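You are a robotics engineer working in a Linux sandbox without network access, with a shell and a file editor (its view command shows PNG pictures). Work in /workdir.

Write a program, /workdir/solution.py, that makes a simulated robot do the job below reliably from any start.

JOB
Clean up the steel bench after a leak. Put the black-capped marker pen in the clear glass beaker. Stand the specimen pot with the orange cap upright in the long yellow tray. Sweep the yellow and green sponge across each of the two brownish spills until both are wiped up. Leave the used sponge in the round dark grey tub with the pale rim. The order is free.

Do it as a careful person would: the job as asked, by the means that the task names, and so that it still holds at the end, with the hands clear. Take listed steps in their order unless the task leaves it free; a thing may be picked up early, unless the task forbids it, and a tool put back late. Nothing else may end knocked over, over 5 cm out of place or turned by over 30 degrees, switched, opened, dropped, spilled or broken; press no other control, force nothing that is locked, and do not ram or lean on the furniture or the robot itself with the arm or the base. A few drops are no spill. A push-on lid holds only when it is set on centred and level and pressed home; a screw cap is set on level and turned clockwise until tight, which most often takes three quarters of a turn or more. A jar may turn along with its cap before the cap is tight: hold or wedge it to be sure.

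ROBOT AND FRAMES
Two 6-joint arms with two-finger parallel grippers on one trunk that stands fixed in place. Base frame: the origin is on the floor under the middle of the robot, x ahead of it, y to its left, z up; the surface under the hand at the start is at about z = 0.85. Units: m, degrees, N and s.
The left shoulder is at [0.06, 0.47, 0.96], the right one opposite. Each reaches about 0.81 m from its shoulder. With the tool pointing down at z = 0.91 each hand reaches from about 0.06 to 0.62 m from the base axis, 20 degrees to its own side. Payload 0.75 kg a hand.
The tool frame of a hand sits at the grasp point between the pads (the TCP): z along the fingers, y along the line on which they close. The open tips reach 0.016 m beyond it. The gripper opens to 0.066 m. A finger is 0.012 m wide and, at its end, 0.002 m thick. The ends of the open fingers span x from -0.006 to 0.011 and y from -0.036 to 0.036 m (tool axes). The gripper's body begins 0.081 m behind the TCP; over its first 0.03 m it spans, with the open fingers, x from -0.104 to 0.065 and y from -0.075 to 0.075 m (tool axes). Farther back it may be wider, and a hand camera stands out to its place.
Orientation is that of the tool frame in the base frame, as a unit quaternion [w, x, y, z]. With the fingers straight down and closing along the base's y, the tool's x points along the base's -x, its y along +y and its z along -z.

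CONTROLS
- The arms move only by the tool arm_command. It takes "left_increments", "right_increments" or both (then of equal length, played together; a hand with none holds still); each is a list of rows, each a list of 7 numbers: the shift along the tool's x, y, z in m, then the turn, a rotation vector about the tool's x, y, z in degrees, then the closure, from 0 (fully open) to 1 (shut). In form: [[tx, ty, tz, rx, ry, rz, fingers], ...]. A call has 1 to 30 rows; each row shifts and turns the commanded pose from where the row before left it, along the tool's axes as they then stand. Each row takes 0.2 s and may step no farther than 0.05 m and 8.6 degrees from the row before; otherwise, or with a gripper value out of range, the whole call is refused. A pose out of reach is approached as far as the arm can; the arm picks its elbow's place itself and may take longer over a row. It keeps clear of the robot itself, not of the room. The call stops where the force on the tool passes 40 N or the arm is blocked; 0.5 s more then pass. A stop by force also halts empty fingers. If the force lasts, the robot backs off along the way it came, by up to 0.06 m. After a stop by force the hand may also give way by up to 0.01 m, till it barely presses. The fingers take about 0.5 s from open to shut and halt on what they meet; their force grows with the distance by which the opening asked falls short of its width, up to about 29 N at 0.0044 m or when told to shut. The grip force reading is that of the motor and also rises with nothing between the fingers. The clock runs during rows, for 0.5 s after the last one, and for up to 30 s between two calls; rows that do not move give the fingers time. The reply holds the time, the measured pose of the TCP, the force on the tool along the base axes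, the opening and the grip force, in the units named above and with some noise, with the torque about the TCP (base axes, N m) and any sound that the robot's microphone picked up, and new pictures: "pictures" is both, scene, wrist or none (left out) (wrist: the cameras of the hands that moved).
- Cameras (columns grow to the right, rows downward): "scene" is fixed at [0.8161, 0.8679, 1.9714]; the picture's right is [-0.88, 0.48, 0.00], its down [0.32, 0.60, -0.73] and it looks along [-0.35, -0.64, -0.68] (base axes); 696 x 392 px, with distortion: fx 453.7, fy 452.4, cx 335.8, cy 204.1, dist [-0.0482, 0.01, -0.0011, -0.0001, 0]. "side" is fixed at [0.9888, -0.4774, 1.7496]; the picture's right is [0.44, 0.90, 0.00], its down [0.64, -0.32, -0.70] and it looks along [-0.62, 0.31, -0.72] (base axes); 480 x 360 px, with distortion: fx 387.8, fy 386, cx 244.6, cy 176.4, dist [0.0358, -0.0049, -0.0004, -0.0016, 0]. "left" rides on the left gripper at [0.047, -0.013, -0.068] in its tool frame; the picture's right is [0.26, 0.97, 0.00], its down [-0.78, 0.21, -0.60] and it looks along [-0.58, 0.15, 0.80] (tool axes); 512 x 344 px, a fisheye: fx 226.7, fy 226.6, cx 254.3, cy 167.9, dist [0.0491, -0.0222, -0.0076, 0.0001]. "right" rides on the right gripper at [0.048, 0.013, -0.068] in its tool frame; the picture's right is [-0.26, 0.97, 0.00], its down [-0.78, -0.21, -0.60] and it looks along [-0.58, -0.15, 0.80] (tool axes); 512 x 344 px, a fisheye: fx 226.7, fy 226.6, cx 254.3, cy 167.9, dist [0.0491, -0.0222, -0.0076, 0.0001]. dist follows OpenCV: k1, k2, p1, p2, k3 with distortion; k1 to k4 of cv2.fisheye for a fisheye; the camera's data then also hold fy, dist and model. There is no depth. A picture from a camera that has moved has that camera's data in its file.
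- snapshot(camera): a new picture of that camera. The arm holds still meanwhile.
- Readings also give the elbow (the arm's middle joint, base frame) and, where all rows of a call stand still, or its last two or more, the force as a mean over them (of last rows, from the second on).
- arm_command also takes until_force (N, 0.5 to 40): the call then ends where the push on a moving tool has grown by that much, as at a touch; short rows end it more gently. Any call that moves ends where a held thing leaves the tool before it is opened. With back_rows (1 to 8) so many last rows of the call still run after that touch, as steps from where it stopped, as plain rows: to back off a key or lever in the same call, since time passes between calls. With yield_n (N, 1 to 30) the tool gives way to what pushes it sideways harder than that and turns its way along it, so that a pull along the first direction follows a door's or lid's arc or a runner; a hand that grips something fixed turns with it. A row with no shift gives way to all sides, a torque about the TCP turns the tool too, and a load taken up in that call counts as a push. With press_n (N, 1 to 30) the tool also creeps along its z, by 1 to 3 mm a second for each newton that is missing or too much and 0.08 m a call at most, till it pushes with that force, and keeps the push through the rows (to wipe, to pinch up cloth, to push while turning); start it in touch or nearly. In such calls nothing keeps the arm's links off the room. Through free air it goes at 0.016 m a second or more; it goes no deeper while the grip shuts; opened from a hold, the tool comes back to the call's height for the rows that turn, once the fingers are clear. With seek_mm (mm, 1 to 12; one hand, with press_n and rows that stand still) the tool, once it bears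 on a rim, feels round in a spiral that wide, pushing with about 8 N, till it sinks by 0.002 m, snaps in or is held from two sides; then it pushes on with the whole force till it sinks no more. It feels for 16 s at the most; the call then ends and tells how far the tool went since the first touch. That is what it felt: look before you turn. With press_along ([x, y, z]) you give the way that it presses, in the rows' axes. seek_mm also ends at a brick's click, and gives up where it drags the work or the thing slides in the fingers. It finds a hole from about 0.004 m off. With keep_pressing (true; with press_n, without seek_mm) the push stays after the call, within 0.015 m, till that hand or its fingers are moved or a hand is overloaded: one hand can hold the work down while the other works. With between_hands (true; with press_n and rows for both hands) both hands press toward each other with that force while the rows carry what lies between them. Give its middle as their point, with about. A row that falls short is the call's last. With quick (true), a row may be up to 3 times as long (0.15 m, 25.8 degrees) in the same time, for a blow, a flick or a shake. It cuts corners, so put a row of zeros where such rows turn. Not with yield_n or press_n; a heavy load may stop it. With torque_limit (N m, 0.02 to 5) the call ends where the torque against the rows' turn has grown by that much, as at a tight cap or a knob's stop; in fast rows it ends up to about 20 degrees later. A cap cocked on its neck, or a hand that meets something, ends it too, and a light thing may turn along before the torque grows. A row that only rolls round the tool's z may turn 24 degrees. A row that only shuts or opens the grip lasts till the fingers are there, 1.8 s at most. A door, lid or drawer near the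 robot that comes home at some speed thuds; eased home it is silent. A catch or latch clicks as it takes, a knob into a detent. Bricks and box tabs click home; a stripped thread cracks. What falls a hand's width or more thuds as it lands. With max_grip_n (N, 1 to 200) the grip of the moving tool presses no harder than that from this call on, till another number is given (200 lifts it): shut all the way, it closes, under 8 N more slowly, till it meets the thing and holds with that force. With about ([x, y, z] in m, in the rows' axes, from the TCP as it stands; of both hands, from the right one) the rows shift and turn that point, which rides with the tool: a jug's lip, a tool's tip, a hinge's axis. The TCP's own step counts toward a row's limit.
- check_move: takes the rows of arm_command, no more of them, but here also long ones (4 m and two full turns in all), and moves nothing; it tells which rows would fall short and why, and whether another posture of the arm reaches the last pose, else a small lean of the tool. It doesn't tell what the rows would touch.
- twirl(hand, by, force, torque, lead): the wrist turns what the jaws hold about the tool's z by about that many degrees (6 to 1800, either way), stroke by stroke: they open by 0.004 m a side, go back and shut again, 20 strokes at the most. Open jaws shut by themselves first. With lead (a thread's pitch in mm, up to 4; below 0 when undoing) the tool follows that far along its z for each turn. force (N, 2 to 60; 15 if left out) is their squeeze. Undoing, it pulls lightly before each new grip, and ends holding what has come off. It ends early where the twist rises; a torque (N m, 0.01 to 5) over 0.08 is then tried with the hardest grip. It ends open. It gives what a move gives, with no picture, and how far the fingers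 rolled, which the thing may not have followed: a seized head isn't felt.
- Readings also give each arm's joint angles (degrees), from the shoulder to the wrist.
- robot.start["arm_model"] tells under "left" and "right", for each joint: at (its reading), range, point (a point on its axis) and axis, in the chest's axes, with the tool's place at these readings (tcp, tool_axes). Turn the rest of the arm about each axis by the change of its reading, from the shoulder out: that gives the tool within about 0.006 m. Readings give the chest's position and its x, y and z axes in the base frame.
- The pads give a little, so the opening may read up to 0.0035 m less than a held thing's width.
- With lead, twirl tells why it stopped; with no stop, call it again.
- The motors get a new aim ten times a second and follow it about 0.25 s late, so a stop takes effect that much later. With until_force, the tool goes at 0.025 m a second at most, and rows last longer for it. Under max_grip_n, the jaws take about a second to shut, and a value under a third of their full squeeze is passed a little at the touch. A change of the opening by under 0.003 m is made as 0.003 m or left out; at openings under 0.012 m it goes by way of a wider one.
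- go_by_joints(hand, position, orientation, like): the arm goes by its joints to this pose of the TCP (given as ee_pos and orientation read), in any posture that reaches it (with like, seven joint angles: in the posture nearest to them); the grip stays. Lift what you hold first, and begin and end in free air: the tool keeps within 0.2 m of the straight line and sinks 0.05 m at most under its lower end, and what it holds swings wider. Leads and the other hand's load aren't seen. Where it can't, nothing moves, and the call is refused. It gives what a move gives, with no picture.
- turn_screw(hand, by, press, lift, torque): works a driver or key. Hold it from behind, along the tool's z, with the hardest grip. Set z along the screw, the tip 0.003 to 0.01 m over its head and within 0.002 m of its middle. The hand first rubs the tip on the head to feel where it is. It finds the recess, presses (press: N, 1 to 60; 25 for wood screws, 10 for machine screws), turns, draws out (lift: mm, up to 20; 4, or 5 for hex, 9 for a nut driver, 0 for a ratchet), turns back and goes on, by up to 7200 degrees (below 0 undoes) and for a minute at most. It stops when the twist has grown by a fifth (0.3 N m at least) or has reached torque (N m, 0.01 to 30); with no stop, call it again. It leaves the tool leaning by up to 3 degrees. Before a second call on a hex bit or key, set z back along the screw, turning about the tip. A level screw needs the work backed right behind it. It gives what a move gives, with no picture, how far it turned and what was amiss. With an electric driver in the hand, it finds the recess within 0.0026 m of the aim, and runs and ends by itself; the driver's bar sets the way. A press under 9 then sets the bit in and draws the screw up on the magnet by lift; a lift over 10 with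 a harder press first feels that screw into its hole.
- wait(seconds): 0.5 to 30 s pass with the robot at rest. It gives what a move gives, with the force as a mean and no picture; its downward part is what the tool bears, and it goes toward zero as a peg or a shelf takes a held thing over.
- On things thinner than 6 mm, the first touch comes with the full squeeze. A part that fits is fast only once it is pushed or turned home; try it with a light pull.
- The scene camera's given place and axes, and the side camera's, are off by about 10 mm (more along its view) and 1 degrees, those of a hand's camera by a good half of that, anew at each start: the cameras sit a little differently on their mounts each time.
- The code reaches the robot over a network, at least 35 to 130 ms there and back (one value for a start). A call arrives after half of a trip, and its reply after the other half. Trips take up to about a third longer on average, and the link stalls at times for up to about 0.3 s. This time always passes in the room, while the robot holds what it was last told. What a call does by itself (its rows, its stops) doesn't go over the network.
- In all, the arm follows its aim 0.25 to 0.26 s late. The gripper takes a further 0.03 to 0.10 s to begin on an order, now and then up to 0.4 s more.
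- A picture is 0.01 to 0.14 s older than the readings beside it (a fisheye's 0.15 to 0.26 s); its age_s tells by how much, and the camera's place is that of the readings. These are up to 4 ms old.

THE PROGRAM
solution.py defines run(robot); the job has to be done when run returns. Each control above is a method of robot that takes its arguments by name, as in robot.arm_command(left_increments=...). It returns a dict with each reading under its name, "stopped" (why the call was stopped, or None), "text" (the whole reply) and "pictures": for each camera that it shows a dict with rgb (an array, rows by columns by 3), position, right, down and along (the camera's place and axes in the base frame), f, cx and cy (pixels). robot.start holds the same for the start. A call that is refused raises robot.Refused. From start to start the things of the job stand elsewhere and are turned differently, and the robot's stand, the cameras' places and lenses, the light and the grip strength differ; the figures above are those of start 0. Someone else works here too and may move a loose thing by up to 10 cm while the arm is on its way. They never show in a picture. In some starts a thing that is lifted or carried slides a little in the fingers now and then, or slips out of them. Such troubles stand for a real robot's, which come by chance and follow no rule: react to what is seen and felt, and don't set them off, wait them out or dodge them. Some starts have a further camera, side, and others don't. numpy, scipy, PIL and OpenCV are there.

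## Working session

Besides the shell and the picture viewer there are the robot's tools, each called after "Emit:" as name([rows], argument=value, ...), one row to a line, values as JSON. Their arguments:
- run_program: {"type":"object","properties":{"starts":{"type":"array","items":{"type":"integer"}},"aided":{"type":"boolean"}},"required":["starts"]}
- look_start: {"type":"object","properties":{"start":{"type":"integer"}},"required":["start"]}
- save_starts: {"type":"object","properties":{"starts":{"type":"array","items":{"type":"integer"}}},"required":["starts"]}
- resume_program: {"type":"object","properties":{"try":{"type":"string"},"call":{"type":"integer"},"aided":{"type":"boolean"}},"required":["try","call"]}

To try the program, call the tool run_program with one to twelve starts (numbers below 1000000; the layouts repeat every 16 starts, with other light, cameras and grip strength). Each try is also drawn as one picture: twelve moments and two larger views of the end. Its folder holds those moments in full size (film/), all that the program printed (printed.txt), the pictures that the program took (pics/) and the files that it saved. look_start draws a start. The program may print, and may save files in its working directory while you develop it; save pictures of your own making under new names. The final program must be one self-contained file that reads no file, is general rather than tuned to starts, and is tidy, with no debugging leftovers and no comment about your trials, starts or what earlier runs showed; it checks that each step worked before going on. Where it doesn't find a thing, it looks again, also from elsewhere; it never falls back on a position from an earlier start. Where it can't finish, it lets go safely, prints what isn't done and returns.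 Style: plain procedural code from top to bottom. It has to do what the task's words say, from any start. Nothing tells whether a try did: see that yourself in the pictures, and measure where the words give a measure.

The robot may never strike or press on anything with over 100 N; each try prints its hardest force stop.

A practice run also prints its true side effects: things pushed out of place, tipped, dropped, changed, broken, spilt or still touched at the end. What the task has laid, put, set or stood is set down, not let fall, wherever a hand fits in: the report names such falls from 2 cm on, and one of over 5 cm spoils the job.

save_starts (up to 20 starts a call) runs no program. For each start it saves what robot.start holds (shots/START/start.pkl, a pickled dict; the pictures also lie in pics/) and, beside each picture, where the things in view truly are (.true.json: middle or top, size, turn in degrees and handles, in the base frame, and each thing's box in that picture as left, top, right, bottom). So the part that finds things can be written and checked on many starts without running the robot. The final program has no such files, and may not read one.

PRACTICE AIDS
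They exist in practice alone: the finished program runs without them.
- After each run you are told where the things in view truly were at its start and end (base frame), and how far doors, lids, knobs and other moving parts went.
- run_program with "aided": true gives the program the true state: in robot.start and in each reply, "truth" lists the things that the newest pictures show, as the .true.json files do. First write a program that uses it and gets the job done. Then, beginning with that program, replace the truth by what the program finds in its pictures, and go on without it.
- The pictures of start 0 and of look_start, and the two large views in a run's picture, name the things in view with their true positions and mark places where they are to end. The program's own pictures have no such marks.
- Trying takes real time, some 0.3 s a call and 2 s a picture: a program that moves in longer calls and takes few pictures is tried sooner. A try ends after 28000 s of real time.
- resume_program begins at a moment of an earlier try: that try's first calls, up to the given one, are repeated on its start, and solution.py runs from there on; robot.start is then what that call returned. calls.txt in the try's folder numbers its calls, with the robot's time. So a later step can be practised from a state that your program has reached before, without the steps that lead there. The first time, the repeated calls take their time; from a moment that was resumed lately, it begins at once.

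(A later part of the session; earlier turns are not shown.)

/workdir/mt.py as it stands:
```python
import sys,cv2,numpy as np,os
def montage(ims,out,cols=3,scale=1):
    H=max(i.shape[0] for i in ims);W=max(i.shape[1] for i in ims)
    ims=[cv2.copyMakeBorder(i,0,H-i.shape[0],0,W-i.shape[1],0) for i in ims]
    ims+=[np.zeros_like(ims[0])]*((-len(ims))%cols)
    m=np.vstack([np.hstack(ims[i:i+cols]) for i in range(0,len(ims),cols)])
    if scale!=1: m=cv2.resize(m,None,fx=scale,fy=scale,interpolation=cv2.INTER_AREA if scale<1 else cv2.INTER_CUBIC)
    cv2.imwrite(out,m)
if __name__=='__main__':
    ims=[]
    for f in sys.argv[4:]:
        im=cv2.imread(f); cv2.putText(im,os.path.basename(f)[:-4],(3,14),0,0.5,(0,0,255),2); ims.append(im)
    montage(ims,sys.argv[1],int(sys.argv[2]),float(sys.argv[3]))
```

```bash
cd /workdir; cat src/90_job.py; cat debug.py expbase.py exp.py ed.py lg.sh
```

```text
# ---------------------------------------------------------------- the pot into the tray

def tray_path(held, tray, option):
    """Two poses to look from, and the pose at which the pot stands in the tray."""
    centre = tray['centre'] + option['shift'] * along(tray['yaw']) + (HEIGHT['pot'] + 0.004 - HEIGHT['tray']) * UP
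    rest = pose_with(held, centre, tray['yaw'] + option['turn'], lean_for(held['axes'][:, 2]))
    return [shifted(rest, up=0.04, back=0.06), shifted(rest, up=0.044), rest]


def tray_options(hand, held):
    """The hand stands a little askew to the tray, so that its camera sees both long edges past the pot."""
    blocks, options = obstacles(['pot', 'tray']), []
    for shift in (-0.07, -0.035, 0.0, 0.035, 0.07):
        for t in range(0, 360, 20):
            option = {'shift': shift, 'turn': t}
            path = tray_path(held, world['tray'], option)
            cost = strain(hand, path, blocks, OPEN, load_points(held)) + 20 * abs(shift) + abs(abs(wrap(t, 180)) - 30) / 20
            options.append((cost, path[0], option))
    return options


def stand_pot_in_tray():
    hand = nearest_hand(locate('tray')['centre'])
    held = take(hand, 'pot', lambda h, held: min(option[0] for option in tray_options(h, held)))
    option = go_to_best(hand, tray_options(hand, held))
    path = home_in(hand, 'tray', lambda tray: tray_path(held, tray, option))
    if lower(hand, shifted(path[2], up=0.022)):
        raise Trouble('the pot met the rim of the tray')
    set_down(hand, path[2])
    let_go(hand)
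    move_through(hand, [shifted(tcp(hand), back=0.09)])


def within_tray(pot):
    return footprint_gap(pot['centre'], block(world['tray']['centre'], 0, 0, (0.117, 0.0275), world['tray']['yaw'])) < -0.005


def pot_is_in_tray():
    if holder('pot') or 'tray' not in world or not within_tray(locate('pot')):
        return False
    if confirmed('tray', lambda pic: update(pic, 'pot') and within_tray(world['pot'])):
        return True
    world['pot']['lost'] = True
    return False


# ---------------------------------------------------------------- the pen into the beaker

def beaker_path(held, beaker, option):
    """Two poses to look from, then the pen's low end just inside the beaker, then on its floor."""
    down = held['axes'][:, 0] * np.sign(held['axes'][:, 0] @ (held['centre'] - [0, 0, 0.01]))
    end = dict(held, centre=held['centre'] + 0.0675 * down)
    lean = lean_for(-down) + option['tilt']
    foot = 0.044 * np.tan(np.radians(option['tilt'])) * along(option['heading']) - 0.087 * UP
    return [pose_with(end, beaker['centre'] + offset, option['heading'], lean)
            for offset in (0.045 * UP, 0.018 * UP, -0.012 * UP, foot)]


def beaker_options(hand, held):
    blocks, options = obstacles(['pen', 'beaker']), []
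    if np.linalg.norm(held['centre']) < 0.035:
        return [(np.inf, None, None)]
    for heading in range(0, 360, 15):
        for tilt in (0, 8, 16):
            option = {'heading': heading, 'tilt': tilt}
            path = beaker_path(held, world['beaker'], option)
            cost = strain(hand, path + [shifted(path[-1], back=0.07)], blocks) + abs(tilt - 8) / 8
            options.append((cost, path[0], option))
    return options


def put_pen_in_beaker():
    hand = nearest_hand(locate('beaker')['centre'])
    held = take(hand, 'pen', lambda h, held: min(option[0] for option in beaker_options(h, held)))
    option = go_to_best(hand, beaker_options(hand, held))
    path = home_in(hand, 'beaker', lambda beaker: beaker_path(held, beaker, option))
    if lower(hand, path[2]):
        raise Trouble('the pen met the rim of the beaker')
    set_down(hand, path[3])
    let_go(hand)
    world['pen']['lost'] = world['beaker']['filled'] = True
    move_through(hand, [shifted(tcp(hand), back=0.07), shifted(tcp(hand), back=0.07, up=0.07)])


def pen_leans_in_beaker(pic):
    for yaw in range(0, 360, 45):
        for tilt in (-62, 118):
            centre = world['beaker']['centre'] + 0.011 * along(yaw) - 0.025 * UP
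            fit = fit_outline(pic, colour_score(pic, 'dark'), pen_outline, centre, turn(2, yaw) @ turn(1, tilt),
                              [0.008, 0.008, 0.004, 8, 8, 8], (16, 9, 6, 3, 2), 0.18)
            if fit['support'] > 0.7 and fit['in_view'] > 0.5 and looks_like_pen(pic, fit):
                return True
    return False


def pen_is_in_beaker():
    return is_inside('pen', 'beaker', pen_leans_in_beaker)


# ---------------------------------------------------------------- wiping

def strokes(hand, held, spill):
    """Arcs round the shoulder, side by side, that cover a spill and keep clear of the things. Also their cost."""
    offsets = spill - SHOULDER[hand][:2]
    radii, bearings = np.linalg.norm(offsets, axis=1), bearing(offsets.T)
    lean, blocks, load = lean_for(held['axes'][:, 2]), obstacles(['sponge']), load_points(held)
    half = max(np.ptp(radii) / 2 - 0.02, 0.008)
    arcs, total = [], 0.0
    for radius in (radii.min() + radii.max()) / 2 + np.linspace(-half, half, 2 + int(half / 0.035)):
        runs, angles = [[]], np.arange(bearings.min() - 1.5 / radius, bearings.max() + 2 / radius, 0.5 / radius)
        for angle in angles:
            pose = pose_with(held, np.r_[SHOULDER[hand][:2] + radius * along(angle)[:2], HEIGHT['sponge']], angle, lean)
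            if clearance(hand, [pose], blocks, GRIP['sponge']['shut'], load) > 0.012:
                runs[-1].append(pose)
            else:
                runs.append([])
        arc = max(runs, key=len)
        if len(arc) > 1:
            arcs.append(arc)
            total += strain(hand, arc[:1], []) + 10 * (1 - len(arc) / len(angles))
        else:
            total += 30
    return arcs, total


def wipe(hand, spill):
    """Press the sponge lightly on the bench and sweep it to and fro along each arc."""
    depth = None
    for arc in strokes(hand, rig[hand]['held'], spill)[0]:
        go(hand, shifted(arc[0], up=0.03))
        if depth is None:
            set_down(hand, arc[0])
            depth = tcp(hand)[0][2] - arc[0][0][2] - 0.004
        poses = [shifted(pose, up=depth) for pose in arc[:-1:2] + arc[-1:]]
        for stroke in (poses, poses[-2::-1], poses[1:], poses[-2::-1]):
            move(hand, stroke, pressing=True)
        move_through(hand, [shifted(poses[0], up=0.035)])


def remains(hand, spill):
    """What two pictures from different sides still show of a spill, as points, or None."""
    points = np.column_stack([spill, np.full(len(spill), BENCH)])[::5]
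    pics = [look_at(hand, points, 0.15)]
    pics.append(look_at(hand, points, 0.15, tcp(hand)[0]))
    left = [p['points'] for pic in pics for p in stains(pic, 0.3, 0.00002)
            if np.linalg.norm(spill - p['middle'], axis=1).min() < 0.03]
    return np.vstack(left) if left else None


def wipe_spills():
    """Each spill is wiped by the nearer arm, the left one first, until the pictures show nothing of it."""
    failed = False
    for spill in sorted(world['spills'], key=lambda spill: -spill[:, 1].mean()):
        hand = nearest_hand(spill.mean(0))
        mine = [s for s in world['spills'] if nearest_hand(s.mean(0)) == hand]
        take(hand, 'sponge', lambda h, held: sum(strokes(h, held, s)[1] for s in mine))
        left = spill
        for _ in range(3):
            wipe(hand, left)
            left = remains(hand, spill)
            if left is None:
                world['spills'] = [s for s in world['spills'] if s is not spill]
                world['wiped'] += 1
                break
        failed = failed or left is not None
    if failed:
        raise Trouble('some of a spill is still there')


def spills_are_wiped():
    return world['wiped'] == 2


# ---------------------------------------------------------------- the sponge into the tub

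def tub_path(tub, heading):
    """Two poses to look from, then the lowest pose in the tub's mouth at which the hand still clears its rim."""
    return [(tub['centre'] + 0.008 * along(heading) + up * UP, tool_axes(heading, 0)) for up in (0.09, 0.06, -0.07)]


def tub_options(hand):
    blocks, options = obstacles(['sponge', 'tub']), []
    for heading in range(0, 360, 15):
        path = tub_path(world['tub'], heading)
        cost = strain(hand, path, blocks) + abs(wrap(heading - bearing(path[0][0] - SHOULDER[hand]))) / 90
        options.append((cost, path[0], heading))
    return options


def leave_sponge_in_tub():
    hand = nearest_hand(locate('tub')['centre'])
    take(hand, 'sponge', lambda h, held: 0.0)
    heading = go_to_best(hand, tub_options(hand))
    path = home_in(hand, 'tub', lambda tub: tub_path(tub, heading))
    move_through(hand, [shifted(path[2], up=0.02)])
    lower(hand, path[2])
    let_go(hand)
    world['sponge']['lost'] = True
    move_through(hand, [path[1], path[0]])


def sponge_lies_in_tub(pic):
    """Green or yellow shows on the tub's floor, and not between the fingers."""
    score = np.maximum(colour_score(pic, 'green'), colour_score(pic, 'yellow')) > 0.5
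    mouth = covered(pic, world['tub']['centre'] + TUB_MOUTH, 0)
    return (score & mouth).sum() > 0.03 * mouth.sum() and score.mean() < 0.12


def sponge_is_in_tub():
    return is_inside('sponge', 'tub', sponge_lies_in_tub)


# ---------------------------------------------------------------- the job

def look_round():
    pics = survey(SURE)
    world['spills'] = find_spills(pics)
    world['front'] = min([world[name]['centre'][0] for name in SURE if name in world], default=0.3) + 0.02


def all_is_seen():
    return all(name in world for name in SURE) and len(world['spills']) == 2


def back_off():
    """After trouble: open a hand that has lost its load, and lift both hands clear."""
    for hand in HANDS:
        if rig[hand]['held'] and not grips(hand):
            name = rig[hand]['held']['name']
            let_go(hand)
            world[name]['lost'] = True
        place, axes = tcp(hand)
        if place[2] < 1.05:
            polar = to_polar(hand, (place, axes))
            low = within_reach(hand, polar + [0, 0, 0.05, 0, 0])
            high = within_reach(hand, polar + [0, 0, max(0.1, 1.03 - place[2]), 0, 0])
            follow(hand, swing(hand, [polar, low, high]))


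def attempt(is_done, step, tries=6):
    """Repeat a step until its check holds."""
    for count in range(tries + 1):
        try:
            if is_done():
                return True
            if count < tries:
                step()
        except Trouble as trouble:
            print('Trouble:', trouble)
            rig['shunned'].append(rig['chosen'])
            back_off()
    return False


def hands_are_empty():
    return not any(rig[hand]['held'] for hand in HANDS)


def empty_hands():
    for hand in HANDS:
        if rig[hand]['held']:
            spots = free_spots(rig[hand]['held']['name'], hand)
            put_on_bench(hand, [(0.1 * rank, spot) for rank, spot in enumerate(spots)])


def hands_are_parked():
    return all(np.linalg.norm(tcp(hand)[0] - PARK[hand][0]) < 0.03 for hand in HANDS)


def park_hands():
    for hand in HANDS:
        go(hand, PARK[hand])


def run(robot):
    rig.update(robot=robot, reply=robot.start, shunned=[], chosen=PARK['left'], surveys=0)
    for hand in HANDS:
        rig[hand] = {'lag': np.array([0, -0.3, -0.2, 0, -0.4, 0]), 'closure': 0.0, 'held': None,
                     'mount': (np.zeros(3), np.eye(3)), 'measured': False}
    world.clear()
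    world.update(spills=[], wiped=0)
    attempt(all_is_seen, look_round, 3)

    pot = 'standing the pot in the tray', pot_is_in_tray, stand_pot_in_tray
    pen = 'putting the pen in the beaker', pen_is_in_beaker, put_pen_in_beaker
    spills = 'wiping up the spills', spills_are_wiped, wipe_spills
    sponge = 'leaving the sponge in the tub', sponge_is_in_tub, leave_sponge_in_tub
    done = dict.fromkeys([pot[0], pen[0], spills[0], sponge[0]], False)

    # The pot and the pen come again at the end: they are checked once more, and redone if need be.
    for words, is_done, step in (pot, pen, spills, sponge, pot, pen) if 'rack' in world else ():
        done[words] = attempt(is_done, step)
        if not done[words]:
            attempt(hands_are_empty, empty_hands, 3)
    attempt(hands_are_parked, park_hands, 3)
    for words in done:
        if not done[words]:
            print('Not done:', words)
import pickle, time, traceback, copy
np.set_printoptions(linewidth=200, suppress=True, precision=4)
_log = open('log.txt', 'w'); _pics = []; _T = {}
def _p(*a):
    print('%6.1f' % rig['reply']['time_s'], *a, file=_log, flush=True)
def _r(x): return np.round(np.asarray(x, float), 4).tolist()
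def _wrap(name, before=None, after=None):
    f = globals()[name]
    def g(*a, **k):
        if before: before(*a, **k)
        t = time.process_time(); r = f(*a, **k)
        if after: after(r, time.process_time() - t, *a, **k)
        return r
    g.__name__ = name; globals()[name] = g
def _pose(p): return '%s hl %s' % (_r(p[0]), np.round(heading_and_lean(p[1])).tolist())
def _thing(t): return t and '%s yaw %.0f sup %.2f view %.2f' % (_r(t['centre']), t['yaw'], t.get('support', 0), t.get('in_view', 0))
_snap = snapshot
def snapshot(camera):
    rig['reply'] = rig['robot'].wait(seconds=0.5)
    r = rig['robot'].snapshot(camera=camera)
    for t in r.get('truth', []): _T[t['name']] = t
    raw = r['pictures'][camera]
    _pics.append(dict(camera=camera, raw={k: v for k, v in raw.items() if k != 'rgb'}, png=cv2.imencode('.png', raw['rgb'])[1], reply={k: v for k, v in rig['reply'].items() if k != 'pictures'},
                      world=copy.deepcopy(world), arms={h: copy.deepcopy({k: v for k, v in rig[h].items() if k != 'view'}) for h in HANDS}, truth=dict(_T)))
    _p('  pic', len(_pics) - 1, camera)
    return read_picture(raw)
_wrap('agree', after=lambda r, t, n, pics: _p('agree', n, _thing(world.get(n)), '%.1fs' % t))
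_wrap('find_spills', after=lambda r, t, pics: _p('spills', [(_r(s.mean(0)), len(s) * 4) for s in r]))
_wrap('update', after=lambda r, t, pic, target=None: _p('  update', target, _thing(r), 'tcp', pic['hand'] and _pose(tcp(pic['hand']))))
_wrap('go', before=lambda h, p: _p('go', h, _pose(p)))
_wrap('route', after=lambda r, t, *a: (r[1] < 0.012 or t > 2) and _p('  route room %.3f n %d %.1fs' % (r[1], len(r[0]), t)))
_wrap('go_to_best', after=lambda r, t, h, o: _p('  chose', r, 'cost %.1f' % min(x[0] for x in o)))
_wrap('lower', after=lambda r, t, h, p: _p('  lower', r, 'at', _r(tcp(h)[0]), 'goal', _r(p[0]), 'F', rig['reply'][h + '_contact_force']))
_wrap('command', after=lambda r, t, h, rows, **k: r and _p('  STOP', h, r, 'w', opening(h), rig['reply'][h + '_grasp_force']))
_wrap('set_fingers', after=lambda r, t, h, *a: _p('  fingers', h, a, opening(h), rig['reply'][h + '_grasp_force']))
_wrap('measure_load', after=lambda r, t, h, pic: _p('  load', _r(rig[h]['held']['centre']), _r(rig[h]['held']['axes'][:, 0]), 'w', opening(h), rig['reply'][h + '_grasp_force']))
_wrap('pick', before=lambda h, n, o: _p('PICK', h, n, _thing(world[n]), '%.1f' % o[0][0]))
_wrap('put_on_bench', before=lambda h, s: _p('PUT', h, len(s), _thing(min(s, key=lambda x: x[0])[1]) if s else None))
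_wrap('wipe', before=lambda h, s: _p('WIPE', h, _r(s.mean(0)), len(s) * 4))
_wrap('remains', after=lambda r, t, h, s: _p('  remains', r is not None and (_r(r.mean(0)), len(r) * 4)))
_wrap('find_again', before=lambda n: _p('FIND', n))
_wrap('back_off', before=lambda: _p('TROUBLE', traceback.format_exc().strip().splitlines()[-1]))
_wrap('attempt', before=lambda d, s, *a: _p('STEP', s.__name__), after=lambda r, t, d, s, *a: _p('END', s.__name__, r, 'cpu %.0f real %.0f' % (t, time.time() - _t0)))
_t0 = time.time()
_wrap('confirmed', after=lambda r, t, n, test: _p('  confirmed', n, r))
_run = run
def run(robot):
    try: _run(robot)
    finally: pickle.dump(_pics, open('pics.pkl', 'wb'))
NAMES={'sponge':'sponge','pot':'specimen pot','pen':'marker pen','beaker':'lab beaker','tray':'drip tray','tub':'waste tub'}
def setup(robot, hands=HANDS):
    rig.update(robot=robot, reply=robot.start, shunned=[], chosen=PARK['left'], surveys=0)
    for hand in HANDS:
        rig[hand] = {'lag': np.array([0, -0.3, -0.2, 0, -0.4, 0]), 'closure': 0.0, 'held': None, 'mount': (np.zeros(3), np.eye(3)), 'measured': False}
    world.clear(); world.update(spills=[], wiped=0)
    for t in robot.start['truth']: _T[t['name']] = t
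    for n, tn in NAMES.items():
        t = _T[tn]; c = t.get('centre') or t['top']
        world[n] = {'centre': np.r_[c[:2], HEIGHT[n]], 'yaw': t.get('yaw', 0.0) * (n in SYMMETRY), 'doubt': 0.01}
    world['rack'] = {'centre': np.r_[world['pot']['centre'][:2] + [0.28, 0.3], 0.9], 'yaw': 90, 'doubt': 0.001}
    world['front'] = world['pot']['centre'][0] + 0.02
    pics = []
    for h in hands:
        SURVEY[h] = SURVEY[h][:3 if h == 'right' else 2]
        pics += sweep(h)
    agree('sponge', pics)
    world['spills'] = find_spills(pics)
    return pics
def truth(name):
    r = rig['robot'].snapshot(camera='scene')
    return [(t.get('centre'), t.get('yaw')) for t in r['truth'] if t['name'] == NAMES[name]]
def state(h): return 'tcp %s w %.4f g %.1f F %s' % (_r(tcp(h)[0]), opening(h), rig['reply'][h + '_grasp_force'], rig['reply'][h + '_contact_force'])
def run(robot):
    try: experiment(robot)
    finally: pickle.dump(_pics, open('pics.pkl', 'wb'))
def experiment(robot):
    h = 'left'
    setup(robot, [h])
    for width, depth, shut, lean in ((0.05, 0.022, 0.014, 10), (0.05, 0.022, 0.0, 10), (0.056, 0.024, 0.022, 10), (0.042, 0.022, 0.0, 10), (0.05, 0.016, 0.0, 10), (0.05, 0.022, 0.0, 28)):
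        _p('VARIANT', width, depth, shut, lean)
        set_fingers(h, width)
        def path_for(t):
            heading = min([t['yaw'], t['yaw'] + 180], key=lambda a: abs(wrap(a + 60)))
            axes = tool_axes(heading, lean)
            hold = (t['centre'] - depth * UP - TIP * axes[:, 2], axes)
            return [shifted(hold, back=0.1), shifted(hold, up=depth + 0.008), hold]
        go(h, path_for(world['sponge'])[0])
        path = home_in(h, 'sponge', path_for)
        for _ in range(3): follow(h, straight(tcp(h), path[2]), True)
        _p('  down', state(h), 'goal', _r(path[2][0]))
        look(h)
        set_fingers(h, shut)
        look(h)
        low = tcp(h)
        for _ in range(4):
            if not follow(h, straight(tcp(h), shifted(low, up=0.06))): break
        _p('  up', state(h), truth('sponge'))
        rig['reply'] = robot.wait(seconds=8)
        look(h)
        _p('  waited', state(h), truth('sponge'))
        for _ in range(4):
            if not follow(h, straight(tcp(h), shifted(low, up=0.004))): break
        set_fingers(h, OPEN)
        move_through(h, [shifted(tcp(h), up=0.09)])
        _p('  released', truth('sponge'))
        if not update(look(h), 'sponge'): break
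def sub(f,a,b):
    f=f if '/' in f or f.endswith('.py') else [x for x in __import__('glob').glob('src/%s*'%f)][0]
    s=open(f).read(); assert s.count(a)==1,(f,a,s.count(a)); open(f,'w').write(s.replace(a,b))
def func(f,name,new):
    """replace a whole top-level function"""
    import re,glob
    f=glob.glob('src/%s*'%f)[0]; s=open(f).read()
    m=re.search(r'^def %s\(.*?(?=^\n\n\S|\Z)'%name,s,re.S|re.M); assert m,name
    open(f,'w').write(s[:m.start()]+new.strip('\n')+'\n'+s[m.end():])
#!/bin/bash
# lg.sh RUN from to : compact log
awk -v a=$2 -v b=$3 '$1>=a && $1<=b' runs/$1*/log.txt | sed 's/<run_path>.Trouble: //; s/stopped in row \([0-9]*\) (.* hand): the held thing left the tool; the commanded pose is now the measured one/left-tool r\1/; s/ sup 0.00 view 0.00//; s/\([0-9]\.[0-9][0-9][0-9]\)[0-9]*/\1/g; s/, /,/g; s/\.0\([],]\)/\1/g' | tr -s ' ' | awk '/ pic /{p=" (p"$3")";next} /left-tool/{n++;next} / load /&&!ENVIRON["L"]{next} {print $0 p (n?" ["n" stops]":""); p="";n=0}' | cut -c1-${W:-140}
```

```bash
cd /workdir; grep -h -E "update (tray|beaker|tub)" runs/012*/log.txt runs/011*/log.txt runs/010*/log.txt 2>/dev/null | sed 's/\([0-9]\.[0-9][0-9][0-9]\)[0-9]*/\1/g; s/, /,/g' | tr -s ' ' | cut -c1-130 | head -60; ls runs; cat pv.py
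```

```text
 141.6 update tray [0.434,0.474,0.889] yaw 21 sup 1.00 view 0.33 tcp [0.409,0.439,1.014] hl [43.0,35.0]
 145.9 update tray [0.426,0.469,0.893] yaw 22 sup 1.00 view 0.26 tcp [0.435,0.476,0.968] hl [41.0,36.0]
 151.2 update tray [0.428,0.469,0.892] yaw 22 sup 1.00 view 0.30 tcp [0.428,0.471,0.972] hl [42.0,35.0]
 170.9 update tray None tcp [0.393,0.437,0.995] hl [41.0,36.0]
 176.5 update tray [0.425,0.470,0.887] yaw 21 sup 0.85 view 0.76 tcp [0.453,0.485,1.018] hl [30.0,-12.0]
 183.8 update tray None tcp [0.367,0.438,1.000] hl [30.0,30.0]
 217.0 update tray [0.397,0.460,0.889] yaw 21 sup 1.00 view 0.34 tcp [0.423,0.462,1.018] hl [40.0,15.0]
 221.1 update tray [0.429,0.467,0.894] yaw 21 sup 1.00 view 0.31 tcp [0.397,0.461,0.968] hl [41.0,15.0]
 232.9 update tray None tcp [0.441,0.478,1.026] hl [-139.0,15.0]
 248.5 update tray [0.410,0.464,0.889] yaw 22 sup 0.89 view 0.35 tcp [0.411,0.464,1.019] hl [-16.0,15.0]
 252.0 update tray [0.403,0.460,0.888] yaw 21 sup 0.93 view 0.35 tcp [0.411,0.463,0.966] hl [-18.0,15.0]
 255.1 update tray [0.410,0.462,0.892] yaw 21 sup 1.00 view 0.34 tcp [0.403,0.460,0.966] hl [-19.0,15.0]
 258.1 update tray [0.395,0.457,0.889] yaw 21 sup 1.00 view 0.33 tcp [0.410,0.461,0.970] hl [-19.0,15.0]
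 261.1 update tray [0.396,0.456,0.889] yaw 21 sup 0.96 view 0.34 tcp [0.396,0.458,0.968] hl [-19.0,15.0]
 279.2 update tray [0.428,0.469,0.887] yaw 21 sup 0.88 view 0.71 tcp [0.375,0.463,1.009] hl [-19.0,16.0]
 349.5 update beaker None tcp [0.533,0.320,1.103] hl [91.0,-62.0]
 380.3 update beaker [0.548,0.334,0.942] yaw 0 sup 0.90 view 0.38 tcp [0.550,0.320,1.105] hl [120.0,-59.0]
 383.3 update beaker [0.547,0.333,0.940] yaw 0 sup 0.89 view 0.46 tcp [0.553,0.328,1.080] hl [120.0,-56.0]
 404.5 update beaker [0.544,0.330,0.939] yaw 0 sup 0.82 view 1.00 tcp [0.518,0.383,1.082] hl [121.0,-57.0]
 678.0 update tub [0.437,-0.469,0.990] yaw 0 sup 0.92 view 0.16 tcp [0.442,-0.478,1.083] hl [-1.0,1.0]
 680.2 update tub None tcp [0.444,-0.469,1.050] hl [-0.0,-0.0]
 692.5 update tub None tcp [0.443,-0.482,1.079] hl [-30.0,-0.0]
 705.6 update tub None tcp [0.433,-0.462,1.079] hl [30.0,-0.0]
 719.7 update tub None tcp [0.445,-0.495,1.08] hl [-60.0,0.0]
 732.5 update tub None tcp [0.430,-0.459,1.078] hl [60.0,0.0]
 746.9 update tub None tcp [0.442,-0.497,1.081] hl [-90.0,0.0]
 765.6 update tray [0.437,0.471,0.876] yaw 21 sup 0.91 view 1.00 tcp [0.321,0.472,1.147] hl [0.0,1.0]
 774.8 update tray [0.425,0.470,0.895] yaw 21 sup 0.91 view 0.68 tcp [0.438,0.469,1.009] hl [0.0,-1.0]
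 778.6 update tray [0.432,0.471,0.888] yaw 21 sup 0.85 view 0.69 tcp [0.360,0.469,0.997] hl [-0.0,30.0]
 780.5 update beaker None tcp [0.360,0.469,0.997] hl [-0.0,30.0]
 784.2 update beaker [0.545,0.328,0.946] yaw 0 sup 0.89 view 1.00 tcp [0.512,0.321,1.060] hl [14.0,15.0]
 95.8 update tray None tcp [0.399,0.393,1.012] hl [92.0,35.0]
 116.5 update tray None tcp [0.419,0.479,1.010] hl [-127.0,35.0]
 135.1 update tray [0.393,0.433,0.889] yaw 72 sup 1.00 view 0.31 tcp [0.395,0.488,1.008] hl [-86.0,35.0]
 138.7 update tray [0.393,0.431,0.889] yaw 72 sup 1.00 view 0.25 tcp [0.392,0.431,0.971] hl [-88.0,35.0]
 158.2 update tray [0.392,0.429,0.887] yaw 72 sup 0.65 view 0.61 tcp [0.387,0.481,0.994] hl [-87.0,36.0]
 199.7 update beaker [0.525,0.230,0.939] yaw 0 sup 0.91 view 0.56 tcp [0.533,0.218,1.112] hl [105.0,-62.0]
 202.8 update beaker [0.524,0.229,0.939] yaw 0 sup 0.91 view 0.55 tcp [0.531,0.222,1.074] hl [105.0,-63.0]
 224.9 update beaker [0.524,0.227,0.939] yaw 0 sup 0.89 view 1.00 tcp [0.510,0.290,1.068] hl [106.0,-64.0]
 471.4 update tub [0.413,-0.487,0.991] yaw 0 sup 0.93 view 0.17 tcp [0.415,-0.494,1.081] hl [-0.0,0.0]
 474.4 update tub [0.412,-0.489,0.995] yaw 0 sup 0.87 view 0.19 tcp [0.422,-0.487,1.049] hl [0.0,-0.0]
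 486.8 update tub [0.413,-0.486,0.990] yaw 0 sup 0.93 view 0.70 tcp [0.423,-0.49,1.085] hl [0.0,-0.0]
 488.3 update tray [0.399,0.426,0.879] yaw 72 sup 0.89 view 1.00 tcp [0.319,0.472,1.140] hl [1.0,-1.0]
 490.1 update beaker None tcp [0.319,0.472,1.140] hl [1.0,-1.0]
 496.1 update beaker [0.529,0.224,0.945] yaw 0 sup 0.89 view 1.00 tcp [0.495,0.228,1.056] hl [3.0,14.0]
 91.9 update tray [0.331,0.498,0.891] yaw 94 sup 1.00 view 0.41 tcp [0.350,0.475,1.017] hl [115.0,25.0]
 96.1 update tray [0.331,0.499,0.894] yaw 93 sup 1.00 view 0.29 tcp [0.328,0.503,0.970] hl [114.0,25.0]
 116.0 update tray [0.332,0.501,0.891] yaw 94 sup 0.85 view 0.68 tcp [0.344,0.467,1.006] hl [114.0,26.0]
 156.3 update beaker None tcp [0.371,0.263,1.099] hl [75.0,-89.0]
 178.2 update beaker None tcp [0.401,0.302,1.102] hl [-150.0,-91.0]
 200.5 update beaker None tcp [0.398,0.294,1.106] hl [-166.0,-88.0]
 221.9 update beaker None tcp [0.373,0.270,1.103] hl [76.0,-88.0]
 244.1 update beaker [0.378,0.284,0.947] yaw 0 sup 1.00 view 0.33 tcp [0.397,0.295,1.108] hl [-165.0,-87.0]
 247.6 update beaker [0.377,0.283,0.946] yaw 0 sup 1.00 view 0.34 tcp [0.395,0.290,1.082] hl [-165.0,-88.0]
 270.7 update beaker [0.376,0.279,0.953] yaw 0 sup 0.84 view 1.00 tcp [0.315,0.266,1.045] hl [-165.0,-88.0]
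 656.9 update tray [0.327,0.502,0.881] yaw 94 sup 0.93 view 1.00 tcp [0.288,0.482,1.13] hl [25.0,0.0]
 659.2 update beaker [0.370,0.29,0.936] yaw 0 sup 0.90 view 1.00 tcp [0.288,0.482,1.129] hl [25.0,-0.0]
 91.6 update tray [0.461,0.29,0.886] yaw 87 sup 0.89 view 0.23 tcp [0.442,0.332,1.012] hl [-73.0,45.0]
 96.3 update tray [0.459,0.302,0.891] yaw 87 sup 0.94 view 0.21 tcp [0.462,0.289,0.972] hl [-73.0,46.0]
 100.1 update tray [0.46,0.302,0.891] yaw 87 sup 0.89 view 0.24 tcp [0.458,0.300,0.976] hl [-73.0,45.0]
002_start0
003_start1
003_start2
003_start3
004_start4
005_start1
005_start10
005_start13
005_start18
005_start6
006_start0
007_start0
008_start0
009_start0
010_start0
011_start0
012_start1
012_start2
012_start3
012_start4
013_start0
014_start0
"""pv.py RUN idx... : show logged pictures with masks and the world as the program had it"""
import pickle,glob,sys,copy,numpy as np,cv2
import lib as S
from mt import montage
from ev import draw
np.set_printoptions(linewidth=200,suppress=True,precision=4)
_c={}
def rec(run):
    f=glob.glob('runs/%s*/pics.pkl'%run)[0]
    if f not in _c: _c[f]=pickle.load(open(f,'rb'))
    return _c[f]
def get(run,i,mounts=None):
    R=rec(run); r=R[i]
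    S.world.clear(); S.world.update(copy.deepcopy(r['world']))
    S.rig['reply']=r['reply']
    for n in S.SURE:
        if n in S.world: S.world[n].setdefault('form',n)
    for h in S.HANDS: S.rig[h]=copy.deepcopy(r['arms'][h]); S.rig[h]['mount']=R[-1]['arms'][h]['mount']
    for h in S.HANDS:
        if S.rig[h]['held']: S.rig[h]['held'].setdefault('form',S.rig[h]['held']['name'])
    p=S.read_picture(dict(r['raw'],rgb=cv2.imdecode(r['png'],1)))
    if r['camera'] in S.HANDS: S.attach_to_hand(p,r['camera'])
    p['tag']='%s %d %s t%.0f'%(run,i%len(R),r['camera'],r['reply']['time_s']); p['truth']=r['truth']
    return p
if __name__=='__main__':
    ims=[];run=None;scale=1;cols=3;plain=False
    for a in sys.argv[1:]:
        if a.startswith('x'): scale=float(a[1:]); continue
        if a.startswith('c'): cols=int(a[1:]); continue
        if a=='plain': plain=True; continue
        if '_' in a: run=a; continue
        p=get(run,int(a))
        fits=[(n,dict(centre=w['centre'],axes=S.turn(2,w['yaw']),support=0)) for n,w in S.world.items() if n in S.SURE and not w.get('away')]
        if plain: fits=[]; p['hidden']=p['hidden']&False
        ims.append(draw(p,[f for f in fits if (np.abs(S.project(p,f[1]['centre'])-[256,172])<[330,260]).all()],scale))
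    montage(ims,'v/a.png',min(cols,len(ims)),1)
```

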